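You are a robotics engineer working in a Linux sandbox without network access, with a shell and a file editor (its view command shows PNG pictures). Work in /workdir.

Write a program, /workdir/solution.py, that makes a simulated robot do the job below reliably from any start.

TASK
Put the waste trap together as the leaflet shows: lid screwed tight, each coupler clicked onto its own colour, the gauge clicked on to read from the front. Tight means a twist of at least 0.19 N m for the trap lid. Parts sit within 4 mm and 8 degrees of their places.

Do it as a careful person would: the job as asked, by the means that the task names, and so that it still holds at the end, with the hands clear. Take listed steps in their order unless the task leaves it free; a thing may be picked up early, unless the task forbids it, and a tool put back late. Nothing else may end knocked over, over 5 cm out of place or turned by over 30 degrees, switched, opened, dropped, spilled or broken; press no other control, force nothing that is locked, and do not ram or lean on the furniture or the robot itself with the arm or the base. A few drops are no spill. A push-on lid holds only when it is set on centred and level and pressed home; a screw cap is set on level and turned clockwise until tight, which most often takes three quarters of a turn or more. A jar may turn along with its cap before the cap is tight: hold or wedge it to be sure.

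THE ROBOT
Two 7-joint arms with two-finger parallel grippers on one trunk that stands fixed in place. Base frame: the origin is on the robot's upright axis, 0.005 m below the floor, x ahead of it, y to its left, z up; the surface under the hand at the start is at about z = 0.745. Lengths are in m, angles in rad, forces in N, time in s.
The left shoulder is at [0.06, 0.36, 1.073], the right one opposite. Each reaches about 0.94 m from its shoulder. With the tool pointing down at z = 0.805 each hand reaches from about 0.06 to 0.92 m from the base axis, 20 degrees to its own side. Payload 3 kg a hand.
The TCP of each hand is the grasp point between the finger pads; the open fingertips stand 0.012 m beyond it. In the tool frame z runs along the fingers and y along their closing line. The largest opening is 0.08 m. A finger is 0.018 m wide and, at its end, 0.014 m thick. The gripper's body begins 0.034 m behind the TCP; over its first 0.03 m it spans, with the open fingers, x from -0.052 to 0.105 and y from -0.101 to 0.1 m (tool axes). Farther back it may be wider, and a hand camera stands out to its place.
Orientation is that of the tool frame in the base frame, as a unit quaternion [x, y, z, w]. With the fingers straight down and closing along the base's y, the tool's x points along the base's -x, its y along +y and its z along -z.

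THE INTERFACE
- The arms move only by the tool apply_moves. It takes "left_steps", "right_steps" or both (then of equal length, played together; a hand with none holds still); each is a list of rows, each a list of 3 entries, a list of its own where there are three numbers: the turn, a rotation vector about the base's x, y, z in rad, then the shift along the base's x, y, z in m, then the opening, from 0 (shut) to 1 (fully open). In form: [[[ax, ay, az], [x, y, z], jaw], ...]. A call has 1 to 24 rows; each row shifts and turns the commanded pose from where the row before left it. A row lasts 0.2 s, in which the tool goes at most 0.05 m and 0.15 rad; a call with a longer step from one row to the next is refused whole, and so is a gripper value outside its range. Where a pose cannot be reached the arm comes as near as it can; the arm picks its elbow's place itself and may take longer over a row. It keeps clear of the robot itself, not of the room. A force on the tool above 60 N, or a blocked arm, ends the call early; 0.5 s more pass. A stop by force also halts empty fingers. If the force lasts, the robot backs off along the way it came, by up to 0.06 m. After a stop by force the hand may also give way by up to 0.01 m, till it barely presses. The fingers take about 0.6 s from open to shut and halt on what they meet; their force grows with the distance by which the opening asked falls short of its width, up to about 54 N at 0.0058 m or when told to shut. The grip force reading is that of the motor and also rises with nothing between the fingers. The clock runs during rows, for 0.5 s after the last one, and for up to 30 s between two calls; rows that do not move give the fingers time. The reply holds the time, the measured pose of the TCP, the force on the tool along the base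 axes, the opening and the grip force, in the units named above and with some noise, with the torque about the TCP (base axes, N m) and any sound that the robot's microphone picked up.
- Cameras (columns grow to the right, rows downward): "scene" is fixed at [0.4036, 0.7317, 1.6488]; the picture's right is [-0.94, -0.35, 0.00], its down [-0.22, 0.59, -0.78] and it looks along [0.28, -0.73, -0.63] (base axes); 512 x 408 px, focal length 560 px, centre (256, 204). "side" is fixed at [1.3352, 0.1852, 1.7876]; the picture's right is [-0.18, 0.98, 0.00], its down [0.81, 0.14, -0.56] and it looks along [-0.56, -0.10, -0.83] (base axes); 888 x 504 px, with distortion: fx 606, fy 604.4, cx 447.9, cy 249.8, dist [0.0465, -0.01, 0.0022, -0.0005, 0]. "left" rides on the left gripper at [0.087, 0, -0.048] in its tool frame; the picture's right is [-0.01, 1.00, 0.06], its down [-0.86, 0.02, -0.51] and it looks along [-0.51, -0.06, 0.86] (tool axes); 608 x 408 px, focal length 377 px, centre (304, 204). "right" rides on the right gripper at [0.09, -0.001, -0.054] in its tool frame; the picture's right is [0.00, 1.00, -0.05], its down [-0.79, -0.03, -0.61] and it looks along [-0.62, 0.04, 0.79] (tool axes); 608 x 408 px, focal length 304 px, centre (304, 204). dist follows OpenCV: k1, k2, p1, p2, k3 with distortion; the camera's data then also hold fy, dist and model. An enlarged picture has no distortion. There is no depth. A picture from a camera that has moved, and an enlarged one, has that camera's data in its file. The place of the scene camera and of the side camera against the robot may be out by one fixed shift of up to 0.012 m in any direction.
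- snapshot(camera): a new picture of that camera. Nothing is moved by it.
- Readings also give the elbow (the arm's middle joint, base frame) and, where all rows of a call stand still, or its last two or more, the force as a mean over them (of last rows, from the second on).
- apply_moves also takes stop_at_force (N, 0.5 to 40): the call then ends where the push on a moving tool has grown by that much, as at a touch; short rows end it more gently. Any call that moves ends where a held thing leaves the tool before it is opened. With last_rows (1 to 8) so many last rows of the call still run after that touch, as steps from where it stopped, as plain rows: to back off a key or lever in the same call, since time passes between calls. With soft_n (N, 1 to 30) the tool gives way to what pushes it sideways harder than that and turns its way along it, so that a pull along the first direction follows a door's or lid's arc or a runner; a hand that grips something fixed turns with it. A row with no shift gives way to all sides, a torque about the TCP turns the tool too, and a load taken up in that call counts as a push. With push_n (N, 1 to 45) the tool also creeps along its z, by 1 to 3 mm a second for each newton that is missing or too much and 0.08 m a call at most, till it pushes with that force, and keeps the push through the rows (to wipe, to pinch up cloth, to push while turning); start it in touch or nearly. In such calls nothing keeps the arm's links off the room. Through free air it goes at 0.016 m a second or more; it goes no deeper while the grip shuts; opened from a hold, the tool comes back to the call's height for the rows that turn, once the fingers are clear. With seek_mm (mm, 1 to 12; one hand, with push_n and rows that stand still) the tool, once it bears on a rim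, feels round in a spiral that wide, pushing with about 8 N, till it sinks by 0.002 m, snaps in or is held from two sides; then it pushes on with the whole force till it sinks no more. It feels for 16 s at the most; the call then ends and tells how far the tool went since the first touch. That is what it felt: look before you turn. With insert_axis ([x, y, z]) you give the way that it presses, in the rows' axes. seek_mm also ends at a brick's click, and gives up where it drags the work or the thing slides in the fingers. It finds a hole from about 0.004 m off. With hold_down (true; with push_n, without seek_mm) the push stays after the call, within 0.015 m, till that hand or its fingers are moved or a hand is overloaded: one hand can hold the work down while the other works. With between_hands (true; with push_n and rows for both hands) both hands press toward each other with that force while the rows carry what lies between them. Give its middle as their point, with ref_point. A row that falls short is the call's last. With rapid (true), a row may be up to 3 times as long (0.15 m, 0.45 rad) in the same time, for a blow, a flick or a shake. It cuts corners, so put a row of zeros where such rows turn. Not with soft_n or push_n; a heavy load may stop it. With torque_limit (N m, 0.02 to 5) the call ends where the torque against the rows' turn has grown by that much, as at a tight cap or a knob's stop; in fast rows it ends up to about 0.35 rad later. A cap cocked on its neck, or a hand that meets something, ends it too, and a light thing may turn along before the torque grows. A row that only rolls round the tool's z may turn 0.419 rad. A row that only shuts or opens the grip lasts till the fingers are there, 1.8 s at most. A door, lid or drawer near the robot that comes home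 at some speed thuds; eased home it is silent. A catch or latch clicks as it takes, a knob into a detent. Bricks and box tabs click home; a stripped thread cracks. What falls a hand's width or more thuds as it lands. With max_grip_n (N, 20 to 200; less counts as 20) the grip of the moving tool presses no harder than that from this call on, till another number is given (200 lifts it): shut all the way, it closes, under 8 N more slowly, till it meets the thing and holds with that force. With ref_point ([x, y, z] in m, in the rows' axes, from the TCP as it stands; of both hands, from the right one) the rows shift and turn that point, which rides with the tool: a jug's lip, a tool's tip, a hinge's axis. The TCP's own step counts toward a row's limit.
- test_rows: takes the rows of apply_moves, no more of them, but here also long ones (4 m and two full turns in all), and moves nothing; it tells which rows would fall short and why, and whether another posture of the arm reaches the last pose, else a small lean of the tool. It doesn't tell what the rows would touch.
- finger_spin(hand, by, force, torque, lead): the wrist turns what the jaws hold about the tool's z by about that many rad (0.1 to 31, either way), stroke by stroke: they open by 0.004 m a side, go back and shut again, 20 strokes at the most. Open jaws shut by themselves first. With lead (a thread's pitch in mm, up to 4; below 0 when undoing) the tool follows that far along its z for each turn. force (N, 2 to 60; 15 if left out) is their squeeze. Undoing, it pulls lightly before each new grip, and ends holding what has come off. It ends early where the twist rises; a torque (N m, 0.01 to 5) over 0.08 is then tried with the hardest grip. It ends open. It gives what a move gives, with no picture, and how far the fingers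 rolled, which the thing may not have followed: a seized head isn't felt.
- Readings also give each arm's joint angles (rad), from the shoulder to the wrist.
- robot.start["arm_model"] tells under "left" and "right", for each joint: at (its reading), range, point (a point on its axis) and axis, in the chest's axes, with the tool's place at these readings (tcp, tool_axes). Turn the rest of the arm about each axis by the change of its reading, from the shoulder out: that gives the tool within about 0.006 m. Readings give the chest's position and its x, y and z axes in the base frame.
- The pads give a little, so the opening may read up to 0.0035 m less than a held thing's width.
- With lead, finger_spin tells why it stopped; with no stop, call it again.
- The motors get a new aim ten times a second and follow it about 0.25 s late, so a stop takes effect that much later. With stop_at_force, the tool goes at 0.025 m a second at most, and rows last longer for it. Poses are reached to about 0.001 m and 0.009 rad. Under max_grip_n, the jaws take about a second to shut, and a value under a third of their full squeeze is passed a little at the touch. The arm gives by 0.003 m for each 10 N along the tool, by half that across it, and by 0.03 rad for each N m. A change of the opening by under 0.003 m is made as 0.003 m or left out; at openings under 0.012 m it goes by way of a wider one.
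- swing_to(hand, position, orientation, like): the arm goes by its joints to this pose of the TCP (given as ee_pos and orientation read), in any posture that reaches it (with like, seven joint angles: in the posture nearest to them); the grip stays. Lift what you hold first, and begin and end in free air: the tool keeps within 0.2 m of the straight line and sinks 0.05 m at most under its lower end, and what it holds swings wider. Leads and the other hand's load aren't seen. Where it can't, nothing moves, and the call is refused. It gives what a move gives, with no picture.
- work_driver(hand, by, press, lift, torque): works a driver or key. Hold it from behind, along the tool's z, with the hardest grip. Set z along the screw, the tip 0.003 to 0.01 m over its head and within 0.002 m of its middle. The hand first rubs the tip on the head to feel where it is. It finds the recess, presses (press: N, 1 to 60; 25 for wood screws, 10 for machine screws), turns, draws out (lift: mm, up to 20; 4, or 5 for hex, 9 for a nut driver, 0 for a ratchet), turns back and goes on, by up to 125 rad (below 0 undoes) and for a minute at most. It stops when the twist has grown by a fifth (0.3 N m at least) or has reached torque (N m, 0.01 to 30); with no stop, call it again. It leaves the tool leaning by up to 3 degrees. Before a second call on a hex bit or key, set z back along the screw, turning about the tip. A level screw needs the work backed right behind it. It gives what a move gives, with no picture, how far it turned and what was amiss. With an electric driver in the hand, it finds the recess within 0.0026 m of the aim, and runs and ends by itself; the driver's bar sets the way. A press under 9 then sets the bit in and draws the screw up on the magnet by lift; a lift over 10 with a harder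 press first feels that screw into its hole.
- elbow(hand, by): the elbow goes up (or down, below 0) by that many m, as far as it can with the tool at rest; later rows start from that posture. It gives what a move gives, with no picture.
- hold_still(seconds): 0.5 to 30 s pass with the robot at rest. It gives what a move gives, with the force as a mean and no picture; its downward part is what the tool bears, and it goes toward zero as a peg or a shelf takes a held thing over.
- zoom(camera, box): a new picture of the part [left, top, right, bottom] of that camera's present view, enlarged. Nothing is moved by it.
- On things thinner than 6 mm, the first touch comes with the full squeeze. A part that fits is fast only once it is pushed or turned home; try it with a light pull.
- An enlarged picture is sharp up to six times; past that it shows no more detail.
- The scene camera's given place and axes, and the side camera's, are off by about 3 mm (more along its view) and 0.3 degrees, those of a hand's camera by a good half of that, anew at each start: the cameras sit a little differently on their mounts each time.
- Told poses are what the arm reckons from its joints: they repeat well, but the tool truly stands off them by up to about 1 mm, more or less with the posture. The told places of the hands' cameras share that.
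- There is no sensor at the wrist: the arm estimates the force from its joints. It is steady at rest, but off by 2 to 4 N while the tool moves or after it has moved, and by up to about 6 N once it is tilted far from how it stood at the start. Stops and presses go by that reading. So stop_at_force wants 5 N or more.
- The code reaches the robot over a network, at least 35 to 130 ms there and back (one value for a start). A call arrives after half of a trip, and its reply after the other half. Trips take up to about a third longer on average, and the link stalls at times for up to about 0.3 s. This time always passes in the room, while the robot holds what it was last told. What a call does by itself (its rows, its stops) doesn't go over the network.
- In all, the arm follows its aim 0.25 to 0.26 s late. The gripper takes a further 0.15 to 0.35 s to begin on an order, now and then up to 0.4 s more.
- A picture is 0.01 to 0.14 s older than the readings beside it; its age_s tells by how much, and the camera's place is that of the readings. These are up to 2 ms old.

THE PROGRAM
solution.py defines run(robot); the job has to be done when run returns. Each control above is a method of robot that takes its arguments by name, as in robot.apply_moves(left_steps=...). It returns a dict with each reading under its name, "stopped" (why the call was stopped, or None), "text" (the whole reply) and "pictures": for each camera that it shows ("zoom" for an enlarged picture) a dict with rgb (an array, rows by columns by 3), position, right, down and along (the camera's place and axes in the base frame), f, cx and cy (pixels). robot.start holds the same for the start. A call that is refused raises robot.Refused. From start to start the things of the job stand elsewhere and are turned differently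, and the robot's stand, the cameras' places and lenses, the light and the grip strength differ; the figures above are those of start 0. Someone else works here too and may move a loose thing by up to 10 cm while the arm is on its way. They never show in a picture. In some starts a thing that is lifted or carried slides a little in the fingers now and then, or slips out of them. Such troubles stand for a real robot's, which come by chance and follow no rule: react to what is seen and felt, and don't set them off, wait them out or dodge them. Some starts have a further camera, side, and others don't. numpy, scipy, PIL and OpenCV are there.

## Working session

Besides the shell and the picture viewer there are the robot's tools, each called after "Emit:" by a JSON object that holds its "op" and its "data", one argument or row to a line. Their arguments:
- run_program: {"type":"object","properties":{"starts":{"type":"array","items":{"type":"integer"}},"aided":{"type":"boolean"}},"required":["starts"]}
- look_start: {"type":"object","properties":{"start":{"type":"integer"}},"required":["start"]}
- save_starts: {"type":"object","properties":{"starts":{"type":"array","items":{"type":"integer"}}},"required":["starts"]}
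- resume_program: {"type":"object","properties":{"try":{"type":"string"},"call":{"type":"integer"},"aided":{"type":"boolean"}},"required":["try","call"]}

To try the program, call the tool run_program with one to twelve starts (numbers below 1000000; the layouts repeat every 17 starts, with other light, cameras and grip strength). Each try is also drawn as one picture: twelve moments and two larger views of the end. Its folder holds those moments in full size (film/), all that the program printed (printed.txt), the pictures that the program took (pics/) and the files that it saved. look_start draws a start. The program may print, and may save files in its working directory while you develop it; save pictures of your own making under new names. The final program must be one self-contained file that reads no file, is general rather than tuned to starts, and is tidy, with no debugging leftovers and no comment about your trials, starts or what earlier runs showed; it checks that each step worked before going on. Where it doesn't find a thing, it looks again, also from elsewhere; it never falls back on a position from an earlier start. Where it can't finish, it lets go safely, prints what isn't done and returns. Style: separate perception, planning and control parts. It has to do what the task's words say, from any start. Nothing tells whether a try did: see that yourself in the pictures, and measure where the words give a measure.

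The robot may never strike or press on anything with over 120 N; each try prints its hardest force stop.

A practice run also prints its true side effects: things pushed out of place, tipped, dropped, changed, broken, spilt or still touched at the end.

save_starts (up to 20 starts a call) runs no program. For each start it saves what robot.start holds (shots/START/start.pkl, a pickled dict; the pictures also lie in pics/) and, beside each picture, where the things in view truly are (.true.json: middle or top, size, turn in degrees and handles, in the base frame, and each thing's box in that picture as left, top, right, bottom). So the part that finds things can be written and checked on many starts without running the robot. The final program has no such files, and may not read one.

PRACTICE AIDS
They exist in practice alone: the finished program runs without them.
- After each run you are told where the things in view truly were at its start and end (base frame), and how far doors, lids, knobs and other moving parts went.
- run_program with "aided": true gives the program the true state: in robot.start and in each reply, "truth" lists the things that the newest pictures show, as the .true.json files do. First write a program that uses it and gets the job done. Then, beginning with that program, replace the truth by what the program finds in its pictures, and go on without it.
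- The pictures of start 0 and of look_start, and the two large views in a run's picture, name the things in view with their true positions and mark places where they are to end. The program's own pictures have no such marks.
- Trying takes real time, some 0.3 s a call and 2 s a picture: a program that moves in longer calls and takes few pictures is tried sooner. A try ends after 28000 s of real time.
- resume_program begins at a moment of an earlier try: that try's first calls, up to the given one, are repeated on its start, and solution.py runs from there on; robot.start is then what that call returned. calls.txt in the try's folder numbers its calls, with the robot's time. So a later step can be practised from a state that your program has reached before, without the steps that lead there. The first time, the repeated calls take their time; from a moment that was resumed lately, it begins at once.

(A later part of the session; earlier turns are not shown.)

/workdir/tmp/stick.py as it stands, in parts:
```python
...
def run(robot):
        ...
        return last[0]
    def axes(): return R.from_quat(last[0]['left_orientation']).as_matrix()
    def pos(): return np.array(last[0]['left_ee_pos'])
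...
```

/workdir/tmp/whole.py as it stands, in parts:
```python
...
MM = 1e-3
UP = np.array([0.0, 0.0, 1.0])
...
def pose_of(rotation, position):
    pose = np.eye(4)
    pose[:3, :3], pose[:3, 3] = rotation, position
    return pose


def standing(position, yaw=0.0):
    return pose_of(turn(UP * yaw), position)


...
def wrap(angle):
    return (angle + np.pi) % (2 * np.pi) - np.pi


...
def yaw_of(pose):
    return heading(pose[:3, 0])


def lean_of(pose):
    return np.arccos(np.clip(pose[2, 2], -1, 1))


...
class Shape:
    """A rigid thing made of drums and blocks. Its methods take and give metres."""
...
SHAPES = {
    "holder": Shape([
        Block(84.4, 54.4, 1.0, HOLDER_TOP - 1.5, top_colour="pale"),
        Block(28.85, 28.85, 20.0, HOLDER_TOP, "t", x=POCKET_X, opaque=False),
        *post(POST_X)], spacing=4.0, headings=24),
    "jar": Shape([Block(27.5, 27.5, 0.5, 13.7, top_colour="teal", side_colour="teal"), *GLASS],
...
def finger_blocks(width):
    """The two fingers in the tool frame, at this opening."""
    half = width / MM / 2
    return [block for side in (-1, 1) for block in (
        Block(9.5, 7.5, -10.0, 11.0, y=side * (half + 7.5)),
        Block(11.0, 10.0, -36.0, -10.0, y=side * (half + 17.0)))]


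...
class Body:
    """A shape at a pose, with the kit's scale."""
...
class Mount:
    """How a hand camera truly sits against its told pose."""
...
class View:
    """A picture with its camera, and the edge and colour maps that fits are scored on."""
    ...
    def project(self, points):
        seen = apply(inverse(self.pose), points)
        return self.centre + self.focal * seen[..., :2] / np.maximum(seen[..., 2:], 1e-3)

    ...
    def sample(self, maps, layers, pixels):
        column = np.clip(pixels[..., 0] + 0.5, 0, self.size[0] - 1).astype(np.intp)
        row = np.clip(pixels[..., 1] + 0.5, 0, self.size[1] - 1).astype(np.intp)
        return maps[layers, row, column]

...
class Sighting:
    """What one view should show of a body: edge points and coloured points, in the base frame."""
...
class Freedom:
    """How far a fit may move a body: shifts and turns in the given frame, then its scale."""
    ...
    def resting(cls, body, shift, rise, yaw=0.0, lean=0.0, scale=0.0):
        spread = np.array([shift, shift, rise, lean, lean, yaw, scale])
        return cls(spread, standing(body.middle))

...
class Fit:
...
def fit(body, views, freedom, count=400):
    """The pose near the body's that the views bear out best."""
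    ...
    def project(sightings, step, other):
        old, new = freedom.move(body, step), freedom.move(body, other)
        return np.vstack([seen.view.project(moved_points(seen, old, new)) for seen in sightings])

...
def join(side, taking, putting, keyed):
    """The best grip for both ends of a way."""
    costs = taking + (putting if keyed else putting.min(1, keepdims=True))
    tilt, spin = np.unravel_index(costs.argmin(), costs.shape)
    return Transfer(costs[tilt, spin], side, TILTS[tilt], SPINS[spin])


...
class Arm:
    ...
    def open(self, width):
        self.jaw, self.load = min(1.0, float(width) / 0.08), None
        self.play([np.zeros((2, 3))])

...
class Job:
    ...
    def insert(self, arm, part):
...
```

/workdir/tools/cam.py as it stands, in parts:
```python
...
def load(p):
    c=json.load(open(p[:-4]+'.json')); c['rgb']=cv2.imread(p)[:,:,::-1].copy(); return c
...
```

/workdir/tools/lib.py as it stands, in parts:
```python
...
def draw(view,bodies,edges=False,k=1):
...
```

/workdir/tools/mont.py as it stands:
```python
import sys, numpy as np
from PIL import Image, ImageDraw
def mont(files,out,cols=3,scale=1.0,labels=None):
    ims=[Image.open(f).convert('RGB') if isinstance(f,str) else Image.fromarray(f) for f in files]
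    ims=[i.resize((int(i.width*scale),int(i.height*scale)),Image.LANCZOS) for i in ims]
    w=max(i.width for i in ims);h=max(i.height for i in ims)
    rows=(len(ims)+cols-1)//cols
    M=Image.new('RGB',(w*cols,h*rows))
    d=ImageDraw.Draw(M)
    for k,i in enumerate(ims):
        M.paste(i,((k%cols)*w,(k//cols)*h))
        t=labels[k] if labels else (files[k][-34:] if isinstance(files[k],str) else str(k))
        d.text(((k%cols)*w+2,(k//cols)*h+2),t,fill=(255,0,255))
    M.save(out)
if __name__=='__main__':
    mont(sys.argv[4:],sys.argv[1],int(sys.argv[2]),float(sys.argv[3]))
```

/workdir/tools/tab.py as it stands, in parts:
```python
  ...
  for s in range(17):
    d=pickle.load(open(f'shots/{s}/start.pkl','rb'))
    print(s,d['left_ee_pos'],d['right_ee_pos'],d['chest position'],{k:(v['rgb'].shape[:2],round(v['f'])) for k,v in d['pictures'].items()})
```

View /workdir/tmp/m.png

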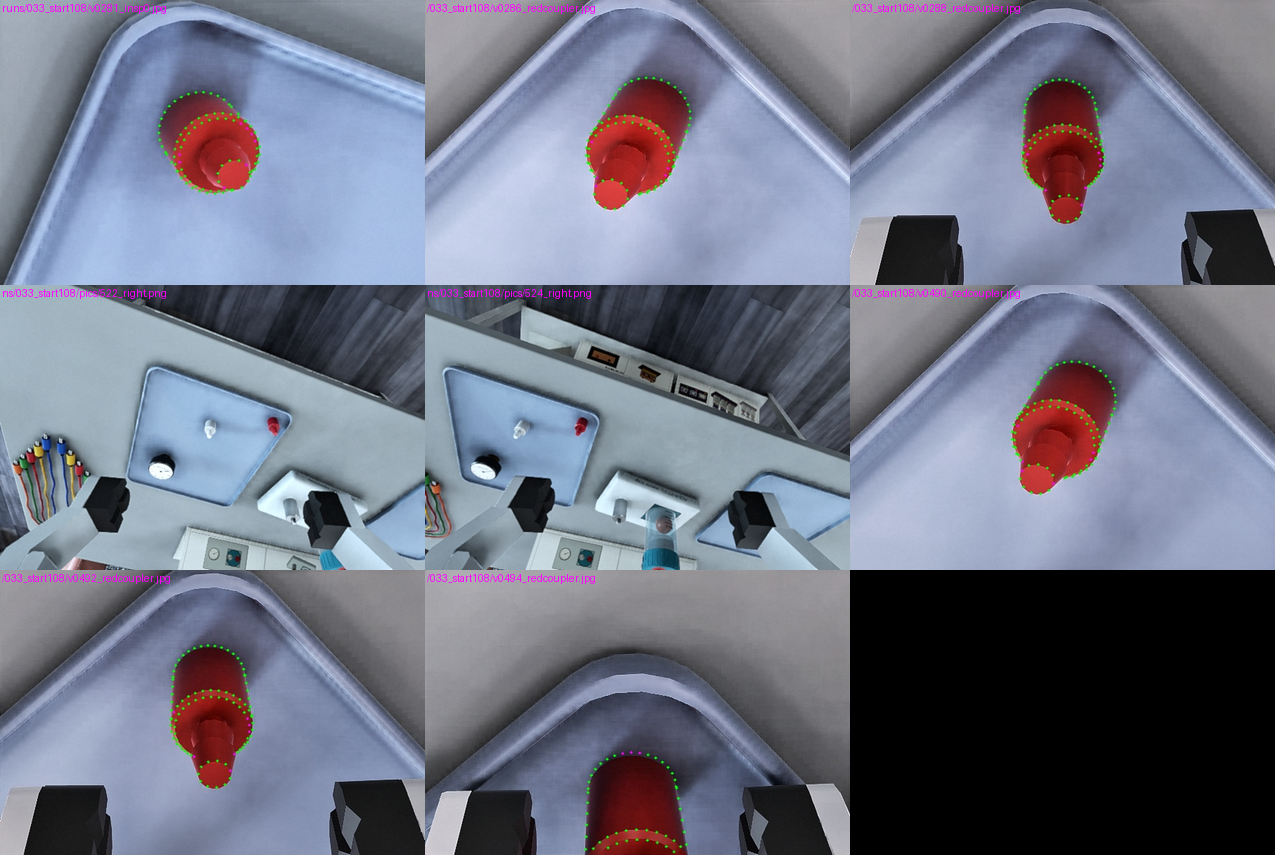

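```bash
cd /workdir && awk '$1>=84' runs/033_start104/log.txt | cut -c1-150; ls runs/033_start104/pics/*_left.png runs/033_start104/pics/*_right.png | sort | xargs -n1 basename | tr '\n' ' '; echo; awk '$1>=40 && $1<=235' runs/033_start105/log.txt | grep -v " look " | cut -c1-150
```

```text
85 146s   look basket 1 e0.97 c0.76 last0.97 sh1.00 err [ 0.5  0.5 -0.2]
87 148s   look basket 2 e0.95 c0.90 last0.94 sh1.00 err [0.3 0.7 0.2]
88 151s    lower [0.  0.3 0.3] F[-0.9  1.1  1.7] tw0.06 w67.8 z788.1 strain[0.  0.3 0.3] q1 -0.0
89 151s   look basket 3 e0.94 c0.92 last0.93 sh0.72 err [0.4 0.7 0. ]
90 154s    close  F[-0.8  1.5  1.5] tw0.06 w46.4 z788.2 strain[0.1 0.2 0.4] q1 -0.0
91 156s    ! ['heard: thud', 'stopped in row 7 (left hand): the held thing left the tool; the commanded pose is now the measured one']
91 156s TROUBLE it slipped out of the fingers
105 177s   INSPECT holder True ['0.68', '0.71'] err [ 1.   0.2 -0.6] dy-0.3
109 184s   find basket q0.13 [1000.2   77.5  762.6] lean 0
109 184s   find basket q0.34 [833.7 260.  761. ] lean 85
117 202s   INSPECT basket False ['0.02', '0.02'] err [ 56.4 -79.9  -3.8] lean 88.1/109
126 213s   find basket q0.34 [509.5 176.2 762.6] lean 0
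126 213s   find basket q0.64 [ 532.8 -144.1  761. ] lean 85
134 238s   INSPECT basket False ['0.11', '0.12'] err [-253.8 -485.    -8.7] lean 87.1/109
143 252s   INSPECT basket False ['0.08', '0.10'] err [-262.9 -158.4    0.6] lean 9.6/109
156 270s   find basket q0.23 [ 960.5 -486.2  762.6] lean 0
156 270s   find basket q0.48 [ 991.4 -538.2  761. ] lean 85
156 270s   INSPECT basket False ['0.00', '0.00'] err [ 221.5 -874.5   -4.1] lean 85.0/109
166 299s   find basket q0.24 [434.5 359.6 762.6] lean 0
166 299s   find basket q0.47 [450.1 412.2 761. ] lean 85
175 328s   INSPECT basket False ['0.04', '0.04'] err [-324.6   85.2   -5.8] lean 85.6/109
175 328s TROUBLE the basket is not to be found
176 333s END pics 75 real 397 cpu 100
000_left.png 000_right.png 003_left.png 006_left.png 008_right.png 010_right.png 114_left.png 116_left.png 128_left.png 130_left.png 143_left.png 145_left.png 147_right.png 149_right.png 170_left.png 173_left.png 175_left.png 178_right.png 180_right.png 182_right.png 186_left.png 188_left.png 191_right.png 193_right.png 
42 102s    lower [-0. -1. -1.] F[ 1.2 -1.3  0.8] tw0.18 w71.1 z816.4 strain[-0. -1. -1.] q1 -0.1
44 104s    close  F[ 0.3 -1.3  1.6] tw0.25 w51.1 z816.8 strain[-0.  -0.8 -0.6] q1 -0.1
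45 106s    ! ['stopped in row 8 (left hand): the held thing left the tool; the commanded pose is now the measured one']
45 106s TROUBLE it slipped out of the fingers
60 132s   INSPECT holder True ['0.81', '0.75'] err [ 0.6  1.5 -0.8] dy-0.0
64 139s   find jar q0.20 [668.8   9.5 784.9] lean 0
64 139s   find jar q0.73 [667.9 -72.4 763.7] lean 90
72 156s   INSPECT jar True ['0.74', '0.73'] err [ 0.4  1.2 -0.9] dy-92.5 lean 90.0/90
81 172s PLAN jar right tilt 0.8 cost 2.4 via [ 780. -285.]
88 185s    lower [-0.1 -0.1  0.5] F[ 1.2  1.6 -1.2] tw0.31 w71.1 z760.9 strain[-0.1 -0.1  0.5] q1 -0.5
90 188s    close  F[ 0.8  1.9 -1. ] tw0.30 w51.8 z761.0 strain[-0.1 -0.1  0.6] q1 -0.5
93 194s   load q0.25/0.68 moved [ 4.6  0.2 -0.9] err [ 0.3  1.  -0.2] dy179.2 lean 7.2/8
95 199s    lower [0.5 0.8 6.6] F[0.4 0.6 2.9] tw0.02 w51.8 z815.6 strain[0. 0. 0.] q1 0.1
98 202s PLAN jar right tilt -0.2 cost 0.2 
104 212s    lower [-0.1 -0.1  0.1] F[ 0.7  0.3 -0.5] tw0.20 w71.7 z812.3 strain[-0.1 -0.1  0.1] q1 -0.4
106 214s    close  F[0.  0.1 0.3] tw0.20 w51.8 z811.2 strain[-0.1 -0.3 -1. ] q1 -0.4
113 223s   load q0.65/0.64 moved [-0.2  0.4 -0. ] err [ 0.1  0.9 -0.7] dy179.8
115 227s    lower [0.6 0.1 3.3] F[0.8 0.  0.2] tw0.05 w51.8 z822.4 strain[0. 0. 0.] q1 -0.2
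120 232s CHECK jar [-0.6  0.5  0. ] yaw 0.0
120 232s PLAN ball right tilt 0.0 cost 0.0 
126 243s    lower [0.  0.3 0.2] F[ 0.7 -0.9  0.6] tw0.14 w50.0 z758.5 strain[0.  0.3 0.2] q1 -0.3
128 246s    close  F[ 0.7 -1.   0.6] tw0.14 w28.3 z758.4 strain[0.  0.3 0.1] q1 -0.3
135 253s   load q0.87/0.95 moved [-0.1 -0.3 -0.1] err [ 0.1  0.9 -0. ] lean 0.5/11
137 256s    lower [ 0.7 -0.4  2. ] F[-1.2  0.   4.3] tw0.09 w27.6 z851.9 strain[ 0.7 -0.4  2. ] q1 -0.3
143 262s CHECK ball [-4.4 -1.   0. ] yaw -0.0
143 262s PLAN basket left tilt -0.5 cost 0.6 
149 274s TROUBLE the basket is not where it was expected
163 298s   INSPECT holder True ['0.75', '0.73'] err [ 0.8  1.5 -0.8] dy-0.0
169 308s   find basket q0.16 [733.3  73.6 761.6] lean 0
169 308s   find basket q0.58 [755.6  82.3 760. ] lean 85
177 327s   INSPECT basket True ['0.74', '0.74'] err [ 0.8  0.5 -0.1] lean 85.0/84
185 337s PLAN basket left tilt 0.8 cost 1.3 
192 352s    lower [-0.4 -0.3  0.9] F[1.1 0.4 3.4] tw0.25 w66.5 z763.0 strain[-0.4 -0.3  0.9] q1 0.4
194 354s    close  F[0.8 0.4 3.2] tw0.25 w44.8 z763.0 strain[-0.4 -0.3  0.9] q1 0.4
202 365s   load q0.77/0.78 moved [ 0.1 -0.4  0.7] err [-0.2 -0.3 -0.2] lean 0.3/1
204 370s    lower [-0.2  0.3  0.6] F[ 0.4 -2.   1.9] tw0.35 w44.8 z854.3 strain[-0.2  0.3  0.6] q1 0.2
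209 374s CHECK basket [-0.2  0.1  0. ] yaw -0.0
209 374s PLAN filter right tilt -0.4 cost 0.5 
218 391s    lower [-1.  -0.3  0.5] F[0.4 1.8 0.6] tw-0.03 w50.8 z782.2 strain[-1.  -0.3  0.5] q1 -0.0
220 394s    close  F[0.5 1.8 0.7] tw-0.03 w30.4 z782.1 strain[-1.1 -0.2  0.4] q1 -0.0
228 408s   load q0.98/0.98 moved [-0.1 -0.1  0.2] err [ 0.3  1.2 -0.1]
230 413s    lower [0.  0.4 0.3] F[ 1.1 -0.8  1.4] tw0.11 w30.4 z863.7 strain[0.  0.4 0.3] q1 0.3
235 417s CHECK filter [-0.6  0.2  0. ] yaw -0.0
235 417s PLAN lid right tilt -0.3 cost 0.2 
```

```bash
cd /workdir/runs/033_start104/pics && python3 /workdir/tools/mont.py /workdir/tmp/m.png 2 1.0 114_left.png 116_left.png 143_left.png 145_left.png
```

```text
(no output)
```

View /workdir/tmp/m.png

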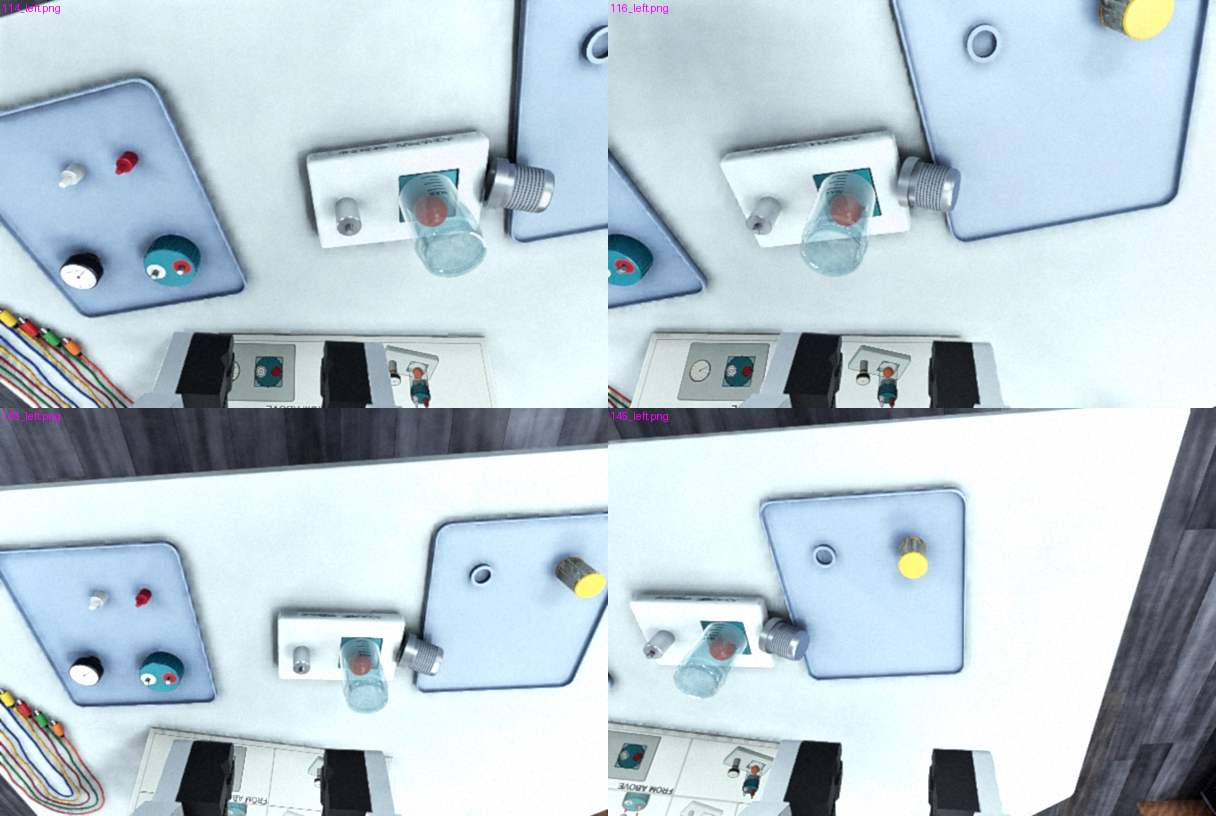

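```bash
cd /workdir && awk '$1>=44 && $1<=100' runs/033_start115/log.txt | cut -c1-150; echo; grep -B7 -A3 thud runs/033_start114/log.txt | cut -c1-140;  echo; grep -B3 -A3 thud runs/033_start116/log.txt | cut -c1-140; grep -h "  load" runs/033_*/log.txt runs/023_*/log.txt | awk '{split($4,a,"[q/]"); if (a[3]>a[2]+0.08) print}' | cut -c1-130
```

```text
44 100s   look jar 3 e0.71 c0.89 last0.73 sh0.66 err [0.5 0.1 0.3] dy0.6
45 103s    close  F[-0.7  0.4  0.1] tw0.06 w58.4 z834.0 strain[-0.7  0.  -0.9] q1 -0.0
47 106s   look holder 1 e0.89 c0.85 last0.89 sh0.84 err [1.2 0.7 1.5] dy0.3
49 108s   look holder 2 e0.77 c0.94 last0.69 sh0.86 err [ 1.   0.9 -0. ] dy0.3
51 110s   look holder 3 e0.74 c0.95 last0.68 sh0.91 err [1.  0.8 0.2] dy0.3
52 110s   load q0.30/0.45 moved [-0.7 -0.  -1.3] err [-0.   0.7 -0.7] dy3.9 lean 5.4/0
54 114s    lower [ 0.7  0.4 17. ] F[-0.5 -0.7 -1.9] tw0.15 w57.6 z856.3 strain[0. 0. 0.] q1 0.0
55 131s    ! ['the left tool went since the first touch: [0.0, 0.0009, 0.0001]']
55 131s    seek  F[-4.5 -0.5  5.1] tw0.00 w57.6 z856.1 strain[0.  0.  4.1] q1 -0.0
57 133s    lower [-0.3 -0.2 16.6] F[-2.8 -2.  -1.3] tw-0.04 w57.6 z855.9 strain[0. 0. 0.] q1 -0.0
58 151s    ! ['the left tool went since the first touch: [0.0008, 0.0002, -0.0005]']
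58 151s    seek  F[-0.6  1.8  3.4] tw-0.15 w57.6 z855.4 strain[0.  0.  2.7] q1 -0.0
60 153s    lower [-0.3 -0.3 16.5] F[-2.5  3.2  0.5] tw-0.02 w57.6 z855.8 strain[0. 0. 0.] q1 -0.0
62 154s TROUBLE the holder is not where it was expected
62 154s   look holder 4 e0.60 c0.97 last0.18 sh0.87 err [ 2.  -2.2  0.2] dy3.3
64 158s   load q0.46/0.66 moved [ 1.7 -0.5 -1.2] err [ 1.1 -0.2 -1.9] dy2.3 lean 3.4/5
66 163s    lower [-0.1 -0.8  8.4] F[-0.1 -1.5 -0.9] tw0.01 w57.6 z835.0 strain[0. 0. 0.] q1 -0.1
82 190s   INSPECT holder True ['0.78', '0.75'] err [-0.7  0.7  0.4] dy0.5
95 214s   INSPECT jar True ['0.65', '0.71'] err [ 1.  -0.3 -0.2] dy0.5
95 214s PLAN jar left tilt -0.3 cost 0.2 
99 225s   look jar 1 e0.79 c0.71 last0.79 sh1.00 err [ 1.2 -0.3  2.1] dy-0.4

134 250s   look ball 3 e1.00 c0.94 last1.00 sh0.73 err [-0.3  0.6  1.8]
135 252s    close  F[0.6 0.  0.9] tw-0.18 w29.6 z773.9 strain[-0.2 -0.3  0. ] q1 -0.3
137 256s   look holder 1 e0.91 c0.98 last0.91 sh1.00 err [-1.7  0.4  0.3] dy0.5
139 258s   look holder 2 e0.90 c0.92 last0.89 sh1.00 err [-1.3  0.8 -1.9] dy0.5
141 260s   look holder 3 e0.90 c0.90 last0.90 sh0.99 err [-1.3  0.9 -1.8] dy0.5
142 260s   load q0.89/0.89 moved [ 0.1 -0.1 -0.1] err [-0.7  0.6  1.1] lean 0.4/1
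144 263s    lower [0.8 0.1 0.8] F[ 0.6 -0.9  1.3] tw-0.14 w29.9 z869.2 strain[0.8 0.1 0.8] q1 -0.2
145 264s    ! ['heard: thud']
147 265s   look ball 1 e0.80 c0.92 last0.80 sh1.00 err [-1.3  0.4  0.5]
149 267s   look ball 2 e0.88 c0.92 last0.95 sh1.00 err [-1.7  0.9  0.3]
149 267s CHECK ball [-0.1 -0.   0. ] yaw -0.0

99 185s   look holder 3 e0.87 c0.98 last0.81 sh0.80 err [ 0.5  0.2 -0.6] dy-0.6
100 185s   load q1.00/1.00 moved [-0.3  0.3  0.3] err [-0.2  0.1  0.2] lean 0.5/9
102 189s    lower [0.4 0.  2.5] F[1.2 0.6 3.3] tw0.20 w28.9 z869.8 strain[0.4 0.  2.5] q1 -0.2
104 191s    ! ['heard: thud']
106 192s   look ball 1 e0.95 c0.80 last0.95 sh1.00 err [ 0.3 -0.7  0.4] lean 0.0/26
108 194s   look ball 2 e0.96 c0.85 last0.97 sh1.00 err [ 0.2 -0.7  0.5] lean 0.0/26
108 194s CHECK ball [ 3.3 -1.1  0. ] yaw -0.0
93 194s   load q0.25/0.68 moved [ 4.6  0.2 -0.9] err [ 0.3  1.  -0.2] dy179.2 lean 7.2/8
52 106s   load q0.28/0.61 moved [ 2.7 -0.1 -4.9] err [ 1.9 -0.4 -6. ] dy0.4 lean 2.3/0
124 220s   load q0.80/0.92 moved [-0.1  0.2  0. ] err [0.4 0.7 0.1] lean 1.3/1
52 106s   load q0.73/0.81 moved [-0.3  0.4 -1.2] err [-0.3 -0.1 -0.8] dy-0.4 lean 1.0/0
97 162s   load q0.80/0.95 moved [-0.4 -0.3  2.2] err [-0.3  0.6  0.2] lean 1.8/0
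502 875s   load q0.39/0.95 moved [ 1.3 -0.3  1. ] err [-0.4  0.2  0.5] lean 3.0/1
52 108s   load q0.38/0.51 moved [1.6 0.1 1.3] err [1.6 0.3 2.1] dy-1.2 lean 3.0/0
52 110s   load q0.42/0.63 moved [-0.1  0.4 -2.9] err [-0.7  0.3 -3.4] dy0.4 lean 2.7/0
52 110s   load q0.30/0.45 moved [-0.7 -0.  -1.3] err [-0.   0.7 -0.7] dy3.9 lean 5.4/0
64 158s   load q0.46/0.66 moved [ 1.7 -0.5 -1.2] err [ 1.1 -0.2 -1.9] dy2.3 lean 3.4/5
111 241s   load q0.37/0.58 moved [-0.9  0.   1.6] err [-0.5  0.3  1.3] dy0.5 lean 1.6/0
161 334s   load q0.78/0.91 moved [-0.9 -0.2 -0.5] err [-0.4 -0.   0.7] lean 1.2/0
139 276s   load q0.44/0.70 moved [-1.  -0.1 -2.4] err [-0.7  0.1 -3.2] dy0.3
325 617s   load q0.72/0.83 moved [ 1.2  0.8 -0.8] err [ 1.4  0.4 -1.3] lean 1.6/0
365 694s   load q0.66/0.79 moved [ 1.5  1.1 -0.3] err [ 0.7  1.  -0.8] lean 1.3/0
273 496s   load q0.00/0.77 moved [ 0.7  0.  -0.6] err [ 0.2  0.  -0.9] lean 2.7/0
298 529s   load q0.67/0.95 moved [-0.4  0.1  0.8] err [-0.6  0.4  1.3] lean 1.7/0
96 167s   load q0.85/0.94 moved [ 0.6 -0.4  1.5] err [1.2 0.5 0.9] lean 2.3/0
223 392s   load q0.78/0.89 moved [ 0.9 -0.3 -0.2] err [ 1.3  0.9 -0.9] lean 2.3/1
82 178s   load q0.49/0.62 moved [-0.6  0.3 -4.3] err [-0.9 -0.1 -4.3] dy-0.5 lean 2.4/0
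132 248s   load q0.80/0.95 moved [0.6 0.  0.2] err [-0.8  0.2 -1.1] lean 2.6/2
96 166s   load q0.76/0.89 moved [ 0.7 -0.2  0.6] err [0.8 0.1 1.1] lean 2.2/0
52 110s   load q0.52/0.71 moved [-0.9  0.3 -4.6] err [-0.7  0.8 -3. ] dy-1.2 lean 2.6/0
102 174s   load q0.72/0.80 moved [-0.1  0.5 -0.1] err [-0.4 -0.7  0.9]
97 165s   load q0.24/0.82 moved [ 0.5 -0.2 -7.2] err [ 0.2  0.1 -0.9]
```

Emit:
{"op": "save_starts", "data": {
  "starts": [200,201,202,203,204,205,206,207,208,209,210,211,212,213,214,215,216,217,218,219]
}}

```text
shots/200: start.pkl, pics/000_scene.true.json, pics/000_right.true.json, pics/000_left.true.json, pics/000_side.true.json
shots/201: start.pkl, pics/000_scene.true.json, pics/000_right.true.json, pics/000_left.true.json, pics/000_side.true.json
shots/202: start.pkl, pics/000_scene.true.json, pics/000_right.true.json, pics/000_left.true.json, pics/000_side.true.json
shots/203: start.pkl, pics/000_scene.true.json, pics/000_right.true.json, pics/000_left.true.json, pics/000_side.true.json
shots/204: start.pkl, pics/000_scene.true.json, pics/000_right.true.json, pics/000_left.true.json, pics/000_side.true.json
shots/205: start.pkl, pics/000_scene.true.json, pics/000_right.true.json, pics/000_left.true.json, pics/000_side.true.json
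shots/206: start.pkl, pics/000_scene.true.json, pics/000_right.true.json, pics/000_left.true.json, pics/000_side.true.json
shots/207: start.pkl, pics/000_scene.true.json, pics/000_right.true.json, pics/000_left.true.json, pics/000_side.true.json
shots/208: start.pkl, pics/000_scene.true.json, pics/000_right.true.json, pics/000_left.true.json, pics/000_side.true.json
shots/209: start.pkl, pics/000_scene.true.json, pics/000_right.true.json, pics/000_left.true.json, pics/000_side.true.json
shots/210: start.pkl, pics/000_scene.true.json, pics/000_right.true.json, pics/000_left.true.json, pics/000_side.true.json
shots/211: start.pkl, pics/000_scene.true.json, pics/000_right.true.json, pics/000_left.true.json, pics/000_side.true.json
shots/212: start.pkl, pics/000_scene.true.json, pics/000_right.true.json, pics/000_left.true.json, pics/000_side.true.json
shots/213: start.pkl, pics/000_scene.true.json, pics/000_right.true.json, pics/000_left.true.json, pics/000_side.true.json
shots/214: start.pkl, pics/000_scene.true.json, pics/000_right.true.json, pics/000_left.true.json, pics/000_side.true.json
shots/215: start.pkl, pics/000_scene.true.json, pics/000_right.true.json, pics/000_left.true.json, pics/000_side.true.json
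shots/216: start.pkl, pics/000_scene.true.json, pics/000_right.true.json, pics/000_left.true.json, pics/000_side.true.json
shots/217: start.pkl, pics/000_scene.true.json, pics/000_right.true.json, pics/000_left.true.json, pics/000_side.true.json
shots/218: start.pkl, pics/000_scene.true.json, pics/000_right.true.json, pics/000_left.true.json, pics/000_side.true.json
shots/219: start.pkl, pics/000_scene.true.json, pics/000_right.true.json, pics/000_left.true.json, pics/000_side.true.json
```

```bash
cd /workdir && cat >> tools/lib.py <<'EOF'
TN={'holder':'waste trap holder','jar':'waste jar','ball':'float ball','basket':'strainer basket','filter':'pleated filter','lid':'trap lid','red coupler':'hose coupler','white coupler':'hose coupler','gauge':'vacuum gauge'}
def load_dump(path):
    d=pickle.load(open(path,'rb')); n,pose,s=d['body']; V=[]
    for rgb,p,f,c,bl in d['views']:
        B=[]
        for m,bp,bs,y in bl:
            B.append(Body(SHAPES[m],bp,bs) if m!='?' else Body(Shape(finger_blocks(2*(abs(y)-7.5)*MM)),bp))
        V.append(View(dict(rgb=rgb,right=p[:3,0],down=p[:3,1],along=p[:3,2],position=p[:3,3],f=f,cx=c[0]+.5,cy=c[1]+.5),Mount(),B))
    b=Body(SHAPES[n],pose,s)
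    base={'jar in pocket':'jar','ball behind glass':'ball','filter top':'filter'}.get(n,n)
    ts=[t for t in d['truth'] if t['name']==TN[base]]
    t=min(ts,key=lambda t:np.linalg.norm(b.middle-t['centre'])) if ts else None
    return n,b,V,t,d
EOF
cat > tmp/u1.py <<'EOF'
import sys; sys.path.insert(0,'/workdir/tools')
from lib import *
ims=[];L=[]
for p in sorted(glob.glob('/workdir/runs/0[23]3_*/d*_load.pkl')):
    n,b,V,t,d=load_dump(p)
    if n!='jar': continue
    pose=V[0].blockers[0].pose
    frame = pose_of(np.column_stack([np.cross(pose[:3, 1], UP), pose[:3, 1], UP]), pose[:3, 3])
    out=[]
    for sp,cnt in (([0.6*MM,.3*MM,.4*MM,.004,.006,.02,0],400),([0.8*MM,.8*MM,.8*MM,.004,.006,.04,0.01],800),([3*MM,.3*MM,4*MM,.004,.08,.02,0],800)):
        f=fit(b,V,Freedom(np.array(sp),frame),cnt); m=(f.body.middle-b.middle)@frame[:3,:3]*1000
        out.append('q%.2f %s l%.1f dy%.1f s%.3f'%(f.quality,np.round(m,1),np.degrees(lean_of(f.body.pose)),np.degrees(wrap(4*(yaw_of(f.body.pose)-np.radians(t['yaw']))))/4,f.body.scale/b.scale))
        if len(out)==1 and f.quality<0.45 and len(ims)<6: ims.append(draw(V[0],[f.body])); L.append(p[14:40])
    print(p[14:32],t['tilt'],'S%.3f'%(b.scale/(t['size'][2]/0.1)),' | '.join(out))
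mont(ims,'/workdir/tmp/m.png',3,0.85,L)
EOF
python3 tmp/u1.py
```

```text
023_start102/d0139 0 S1.011 q0.44 [-0.1  0.   0.2] l0.3 dy0.0 s1.000 | q0.56 [ 0.2 -0.1 -0.3] l0.3 dy0.6 s0.993 | q0.70 [ 1.  -0.1 -2.4] l0.5 dy0.3 s1.000
023_start105/d0082 0 S1.003 q0.49 [-0.2 -0.1 -0. ] l0.4 dy0.0 s1.000 | q0.49 [-0.2 -0.1 -0.1] l0.4 dy-0.0 s1.000 | q0.62 [ 0.7 -0.2 -4.3] l2.4 dy-0.5 s1.000
023_start109/d0052 0 S1.004 q0.52 [-1.   0.2 -0.8] l0.2 dy-2.2 s1.000 | q0.79 [-0.7  0.6 -1.6] l0.2 dy-0.6 s0.994 | q0.71 [-0.8  0.4 -4.6] l2.6 dy-1.2 s1.000
023_start110/d0052 0 S0.997 q0.48 [-0.   0.2 -0. ] l0.4 dy1.6 s1.000 | q0.51 [ 0.1  0.3 -0.1] l0.4 dy0.0 s0.996 | q0.47 [0.7 0.1 0.6] l1.3 dy1.4 s1.000
023_start110/d0057 0 S0.997 q0.53 [ 0.3  0.1 -0.1] l0.2 dy-0.1 s1.000 | q0.46 [ 0.2  0.1 -0.1] l0.2 dy-0.4 s0.995 | q0.51 [ 0.9  0.  -0.4] l0.7 dy-0.1 s1.000
033_start105/d0093 8 S0.994 q0.25 [ 1.2  0.5 -0.1] l0.2 dy-2.9 s1.000 | q0.37 [ 1.1  0.5 -0.5] l0.1 dy-3.7 s0.986 | q0.68 [ 4.6  0.3 -0.9] l7.2 dy-0.8 s1.000
033_start106/d0052 0 S0.997 q0.28 [0.2 0.3 0.1] l0.2 dy0.6 s1.000 | q0.49 [1.3 0.2 0.3] l0.0 dy0.4 s0.979 | q0.61 [ 2.7  0.2 -4.9] l2.3 dy0.4 s1.000
033_start111/d0052 0 S0.998 q0.38 [-0.2 -0.2  0.7] l0.1 dy-1.3 s1.000 | q0.32 [-0.  -0.3  0.4] l0.2 dy0.2 s1.009 | q0.51 [1.6 0.1 1.3] l3.0 dy-1.2 s1.000
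033_start113/d0052 0 S0.995 q0.42 [-0.1 -0.   0.1] l0.2 dy0.2 s1.000 | q0.58 [ 0.5 -0.6 -0. ] l0.2 dy0.2 s0.992 | q0.63 [-0.1 -0.4 -2.9] l2.7 dy0.4 s1.000
033_start115/d0052 0 S0.996 q0.30 [-0.2  0.2 -0.1] l0.0 dy3.6 s1.000 | q0.29 [ 0.   0.1 -0. ] l0.2 dy0.9 s1.001 | q0.45 [ 0.7  0.1 -1.3] l5.4 dy3.9 s1.000
033_start115/d0064 5 S0.996 q0.46 [-0.4  0.2  0. ] l0.4 dy3.1 s1.000 | q0.56 [-2.8 -0.1 -0.9] l0.9 dy0.1 s1.018 | q0.66 [-1.7  0.  -1.2] l3.4 dy2.3 s1.000
033_start115/d0111 0 S0.996 q0.37 [-0.1  0.   0.1] l0.2 dy1.0 s1.000 | q0.50 [-0.1  0.   0.1] l0.2 dy1.0 s1.002 | q0.58 [ 0.8 -0.3  1.6] l1.6 dy0.5 s1.000
```

View /workdir/tmp/m.png

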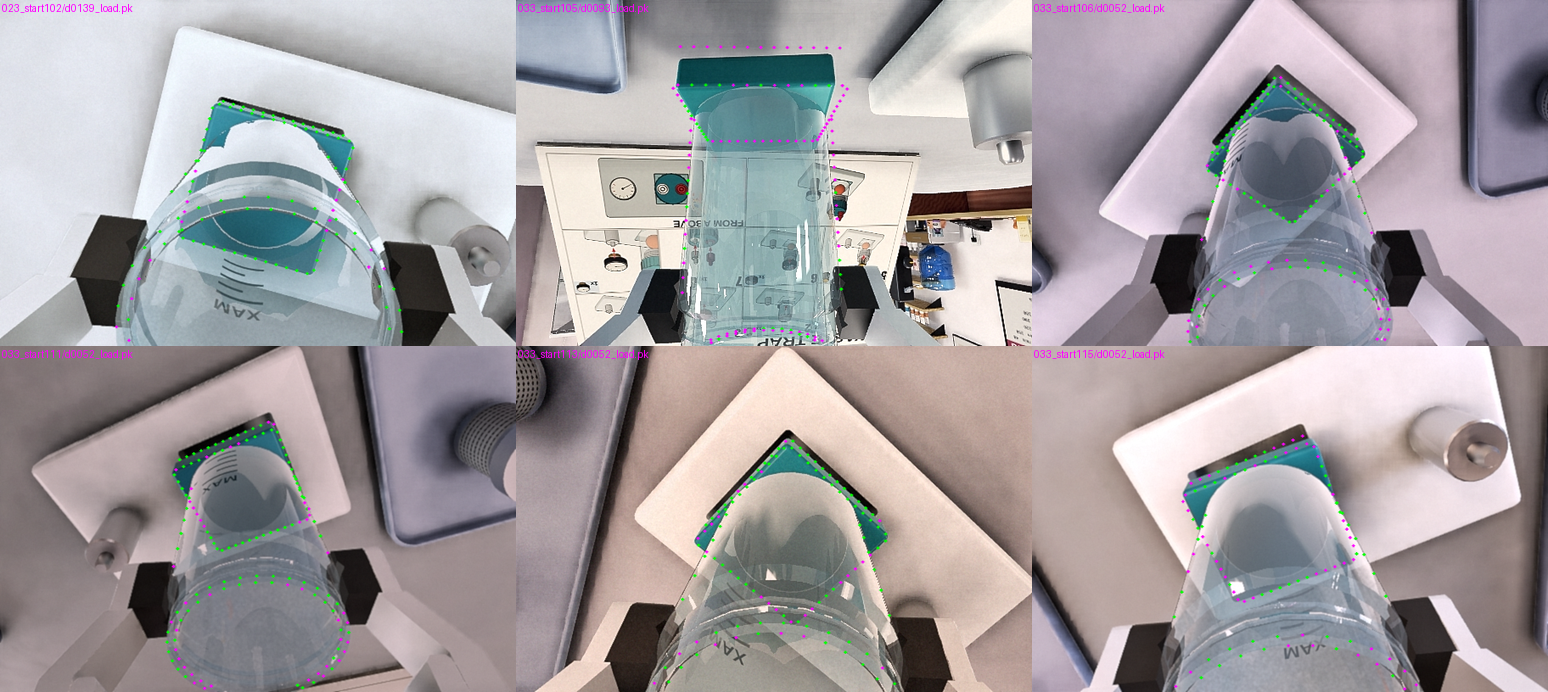

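Emit:
{"op": "save_starts", "data": {
  "starts": [220,221,222,223,224,225,226,227,228,229,230,231,232,233,234,235,236,237,238,239]
}}

```text
shots/220: start.pkl, pics/000_scene.true.json, pics/000_right.true.json, pics/000_left.true.json, pics/000_side.true.json
shots/221: start.pkl, pics/000_scene.true.json, pics/000_right.true.json, pics/000_left.true.json, pics/000_side.true.json
shots/222: start.pkl, pics/000_scene.true.json, pics/000_right.true.json, pics/000_left.true.json, pics/000_side.true.json
shots/223: start.pkl, pics/000_scene.true.json, pics/000_right.true.json, pics/000_left.true.json, pics/000_side.true.json
shots/224: start.pkl, pics/000_scene.true.json, pics/000_right.true.json, pics/000_left.true.json, pics/000_side.true.json
shots/225: start.pkl, pics/000_scene.true.json, pics/000_right.true.json, pics/000_left.true.json, pics/000_side.true.json
shots/226: start.pkl, pics/000_scene.true.json, pics/000_right.true.json, pics/000_left.true.json, pics/000_side.true.json
shots/227: start.pkl, pics/000_scene.true.json, pics/000_right.true.json, pics/000_left.true.json, pics/000_side.true.json
shots/228: start.pkl, pics/000_scene.true.json, pics/000_right.true.json, pics/000_left.true.json, pics/000_side.true.json
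shots/229: start.pkl, pics/000_scene.true.json, pics/000_right.true.json, pics/000_left.true.json, pics/000_side.true.json
shots/230: start.pkl, pics/000_scene.true.json, pics/000_right.true.json, pics/000_left.true.json, pics/000_side.true.json
shots/231: start.pkl, pics/000_scene.true.json, pics/000_right.true.json, pics/000_left.true.json, pics/000_side.true.json
shots/232: start.pkl, pics/000_scene.true.json, pics/000_right.true.json, pics/000_left.true.json, pics/000_side.true.json
shots/233: start.pkl, pics/000_scene.true.json, pics/000_right.true.json, pics/000_left.true.json, pics/000_side.true.json
shots/234: start.pkl, pics/000_scene.true.json, pics/000_right.true.json, pics/000_left.true.json, pics/000_side.true.json
shots/235: start.pkl, pics/000_scene.true.json, pics/000_right.true.json, pics/000_left.true.json, pics/000_side.true.json
shots/236: start.pkl, pics/000_scene.true.json, pics/000_right.true.json, pics/000_left.true.json, pics/000_side.true.json
shots/237: start.pkl, pics/000_scene.true.json, pics/000_right.true.json, pics/000_left.true.json, pics/000_side.true.json
shots/238: start.pkl, pics/000_scene.true.json, pics/000_right.true.json, pics/000_left.true.json, pics/000_side.true.json
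shots/239: start.pkl, pics/000_scene.true.json, pics/000_right.true.json, pics/000_left.true.json, pics/000_side.true.json
```

Emit:
{"op": "save_starts", "data": {
  "starts": [240,241,242,243,244,245,246,247,248,249,250,251,252,253,254,255,256,257,258,259]
}}

```text
shots/240: start.pkl, pics/000_scene.true.json, pics/000_right.true.json, pics/000_left.true.json, pics/000_side.true.json
shots/241: start.pkl, pics/000_scene.true.json, pics/000_right.true.json, pics/000_left.true.json, pics/000_side.true.json
shots/242: start.pkl, pics/000_scene.true.json, pics/000_right.true.json, pics/000_left.true.json, pics/000_side.true.json
shots/243: start.pkl, pics/000_scene.true.json, pics/000_right.true.json, pics/000_left.true.json, pics/000_side.true.json
shots/244: start.pkl, pics/000_scene.true.json, pics/000_right.true.json, pics/000_left.true.json, pics/000_side.true.json
shots/245: start.pkl, pics/000_scene.true.json, pics/000_right.true.json, pics/000_left.true.json, pics/000_side.true.json
shots/246: start.pkl, pics/000_scene.true.json, pics/000_right.true.json, pics/000_left.true.json, pics/000_side.true.json
shots/247: start.pkl, pics/000_scene.true.json, pics/000_right.true.json, pics/000_left.true.json, pics/000_side.true.json
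shots/248: start.pkl, pics/000_scene.true.json, pics/000_right.true.json, pics/000_left.true.json, pics/000_side.true.json
shots/249: start.pkl, pics/000_scene.true.json, pics/000_right.true.json, pics/000_left.true.json, pics/000_side.true.json
shots/250: start.pkl, pics/000_scene.true.json, pics/000_right.true.json, pics/000_left.true.json, pics/000_side.true.json
shots/251: start.pkl, pics/000_scene.true.json, pics/000_right.true.json, pics/000_left.true.json, pics/000_side.true.json
shots/252: start.pkl, pics/000_scene.true.json, pics/000_right.true.json, pics/000_left.true.json, pics/000_side.true.json
shots/253: start.pkl, pics/000_scene.true.json, pics/000_right.true.json, pics/000_left.true.json, pics/000_side.true.json
shots/254: start.pkl, pics/000_scene.true.json, pics/000_right.true.json, pics/000_left.true.json, pics/000_side.true.json
shots/255: start.pkl, pics/000_scene.true.json, pics/000_right.true.json, pics/000_left.true.json, pics/000_side.true.json
shots/256: start.pkl, pics/000_scene.true.json, pics/000_right.true.json, pics/000_left.true.json, pics/000_side.true.json
shots/257: start.pkl, pics/000_scene.true.json, pics/000_right.true.json, pics/000_left.true.json, pics/000_side.true.json
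shots/258: start.pkl, pics/000_scene.true.json, pics/000_right.true.json, pics/000_left.true.json, pics/000_side.true.json
shots/259: start.pkl, pics/000_scene.true.json, pics/000_right.true.json, pics/000_left.true.json, pics/000_side.true.json
```

```bash
cd /workdir && cat > tmp/u2.py <<'EOF'
import sys,json; sys.path.insert(0,'/workdir/tools')
from lib import *
from multiprocessing import Pool
def one(d):
    st=pickle.load(open(d+'/start.pkl','rb')); out=[]
    for cam in('left','right'):
        T=json.load(open(d+'/pics/000_%s.true.json'%cam))['things']
        hp=pose_of(Rotation.from_quat(st[cam+'_orientation']).as_matrix(),st[cam+'_ee_pos'])
        v=View(st['pictures'][cam],Mount(),[Body(Shape(finger_blocks(0.08)),hp)])
        s=[t for t in T if 'holder' in t['name']][0]['size'][0]/0.170
        for t in T:
            if 'box' not in t: continue
            fs=[]
            for n in [k for k,w in TN.items() if w==t['name']]:
                b=Body(SHAPES[n],standing(np.array(t['centre'])-s*SHAPES[n].height/2*UP,np.radians(t['yaw'])),s)
                if Sighting(b,v).share<0.95: continue
                f=fit(b,[v],Freedom.resting(b,2*MM,0),160); se=Sighting(f.body,v)
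                px=v.sample(v.rgb[None],0,v.project(se.patches)); main=np.bincount(se.colours).argmax()
                fs.append((f.colour,f.edges,n,d.split('/')[-1]+cam[0],np.median(px[se.colours==main],0).astype(int).tolist()))
            if fs: out.append(max(fs))
    return out
R=sum(Pool(8).map(one,sorted(glob.glob('/workdir/shots/*'))),[])
for n in TN:
    r=sorted(x for x in R if x[2]==n)
    print(n,len(r),'edges p5 %.2f'%np.percentile([x[1] for x in r],5),' '.join('%.2f/%.2f %s %s'%(x[0],x[1],x[3],str(x[4]).replace(' ','')) for x in r[:5]))
EOF
nproc; python3 tmp/u2.py
```

```text
2
holder 63 edges p5 0.60 0.92/0.65 7l [238,230,219] 0.97/0.59 201r [254,250,249] 0.99/0.61 259r [250,253,248] 1.00/0.49 255r [255,255,255] 1.00/0.57 226r [231,240,221]
jar 58 edges p5 0.72 0.29/0.63 202l [71,100,107] 0.39/0.74 251l [59,81,95] 0.43/0.77 3l [79,92,100] 0.43/0.79 210l [68,94,97] 0.46/0.79 212l [13,31,33]
ball 82 edges p5 0.83 0.10/0.93 244l [110,38,40] 0.25/0.85 257l [139,73,74] 0.25/0.87 202l [144,88,82] 0.25/0.95 237l [136,48,48] 0.25/1.00 206l [154,53,46]
basket 78 edges p5 0.62 0.68/0.60 259r [36,41,44] 0.76/0.65 221r [41,41,42] 0.76/0.65 255r [42,41,43] 0.76/0.73 0r [33,29,30] 0.80/0.72 258r [20,26,28]
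filter 78 edges p5 0.79 0.00/0.86 555555l [234,229,153] 0.00/0.92 246l [250,251,181] 0.00/0.93 243l [227,216,159] 0.76/0.69 258l [255,244,106] 0.80/0.76 218r [255,236,118]
lid 97 edges p5 0.74 0.49/0.78 2l [43,64,74] 0.55/0.78 203l [49,74,94] 0.59/0.93 244l [34,56,71] 0.60/0.81 210l [54,83,91] 0.62/0.73 237l [74,89,105]
red coupler 83 edges p5 0.55 0.38/0.72 256r [152,81,109] 0.41/0.59 7r [153,94,104] 0.46/0.50 14r [177,97,99] 0.52/0.56 219l [154,68,83] 0.53/0.59 555555r [170,95,111]
white coupler 92 edges p5 0.50 0.43/0.64 10l [163,86,83] 0.47/0.52 246l [166,86,100] 0.48/0.52 218r [167,107,121] 0.51/0.46 202l [176,119,126] 0.52/0.45 1r [173,103,119]
gauge 84 edges p5 0.77 0.81/0.65 240r [255,255,255] 0.83/0.80 11r [255,250,255] 0.85/0.77 257r [245,253,241] 0.85/0.79 14r [246,245,236] 0.85/0.86 555555r [255,244,253]
```

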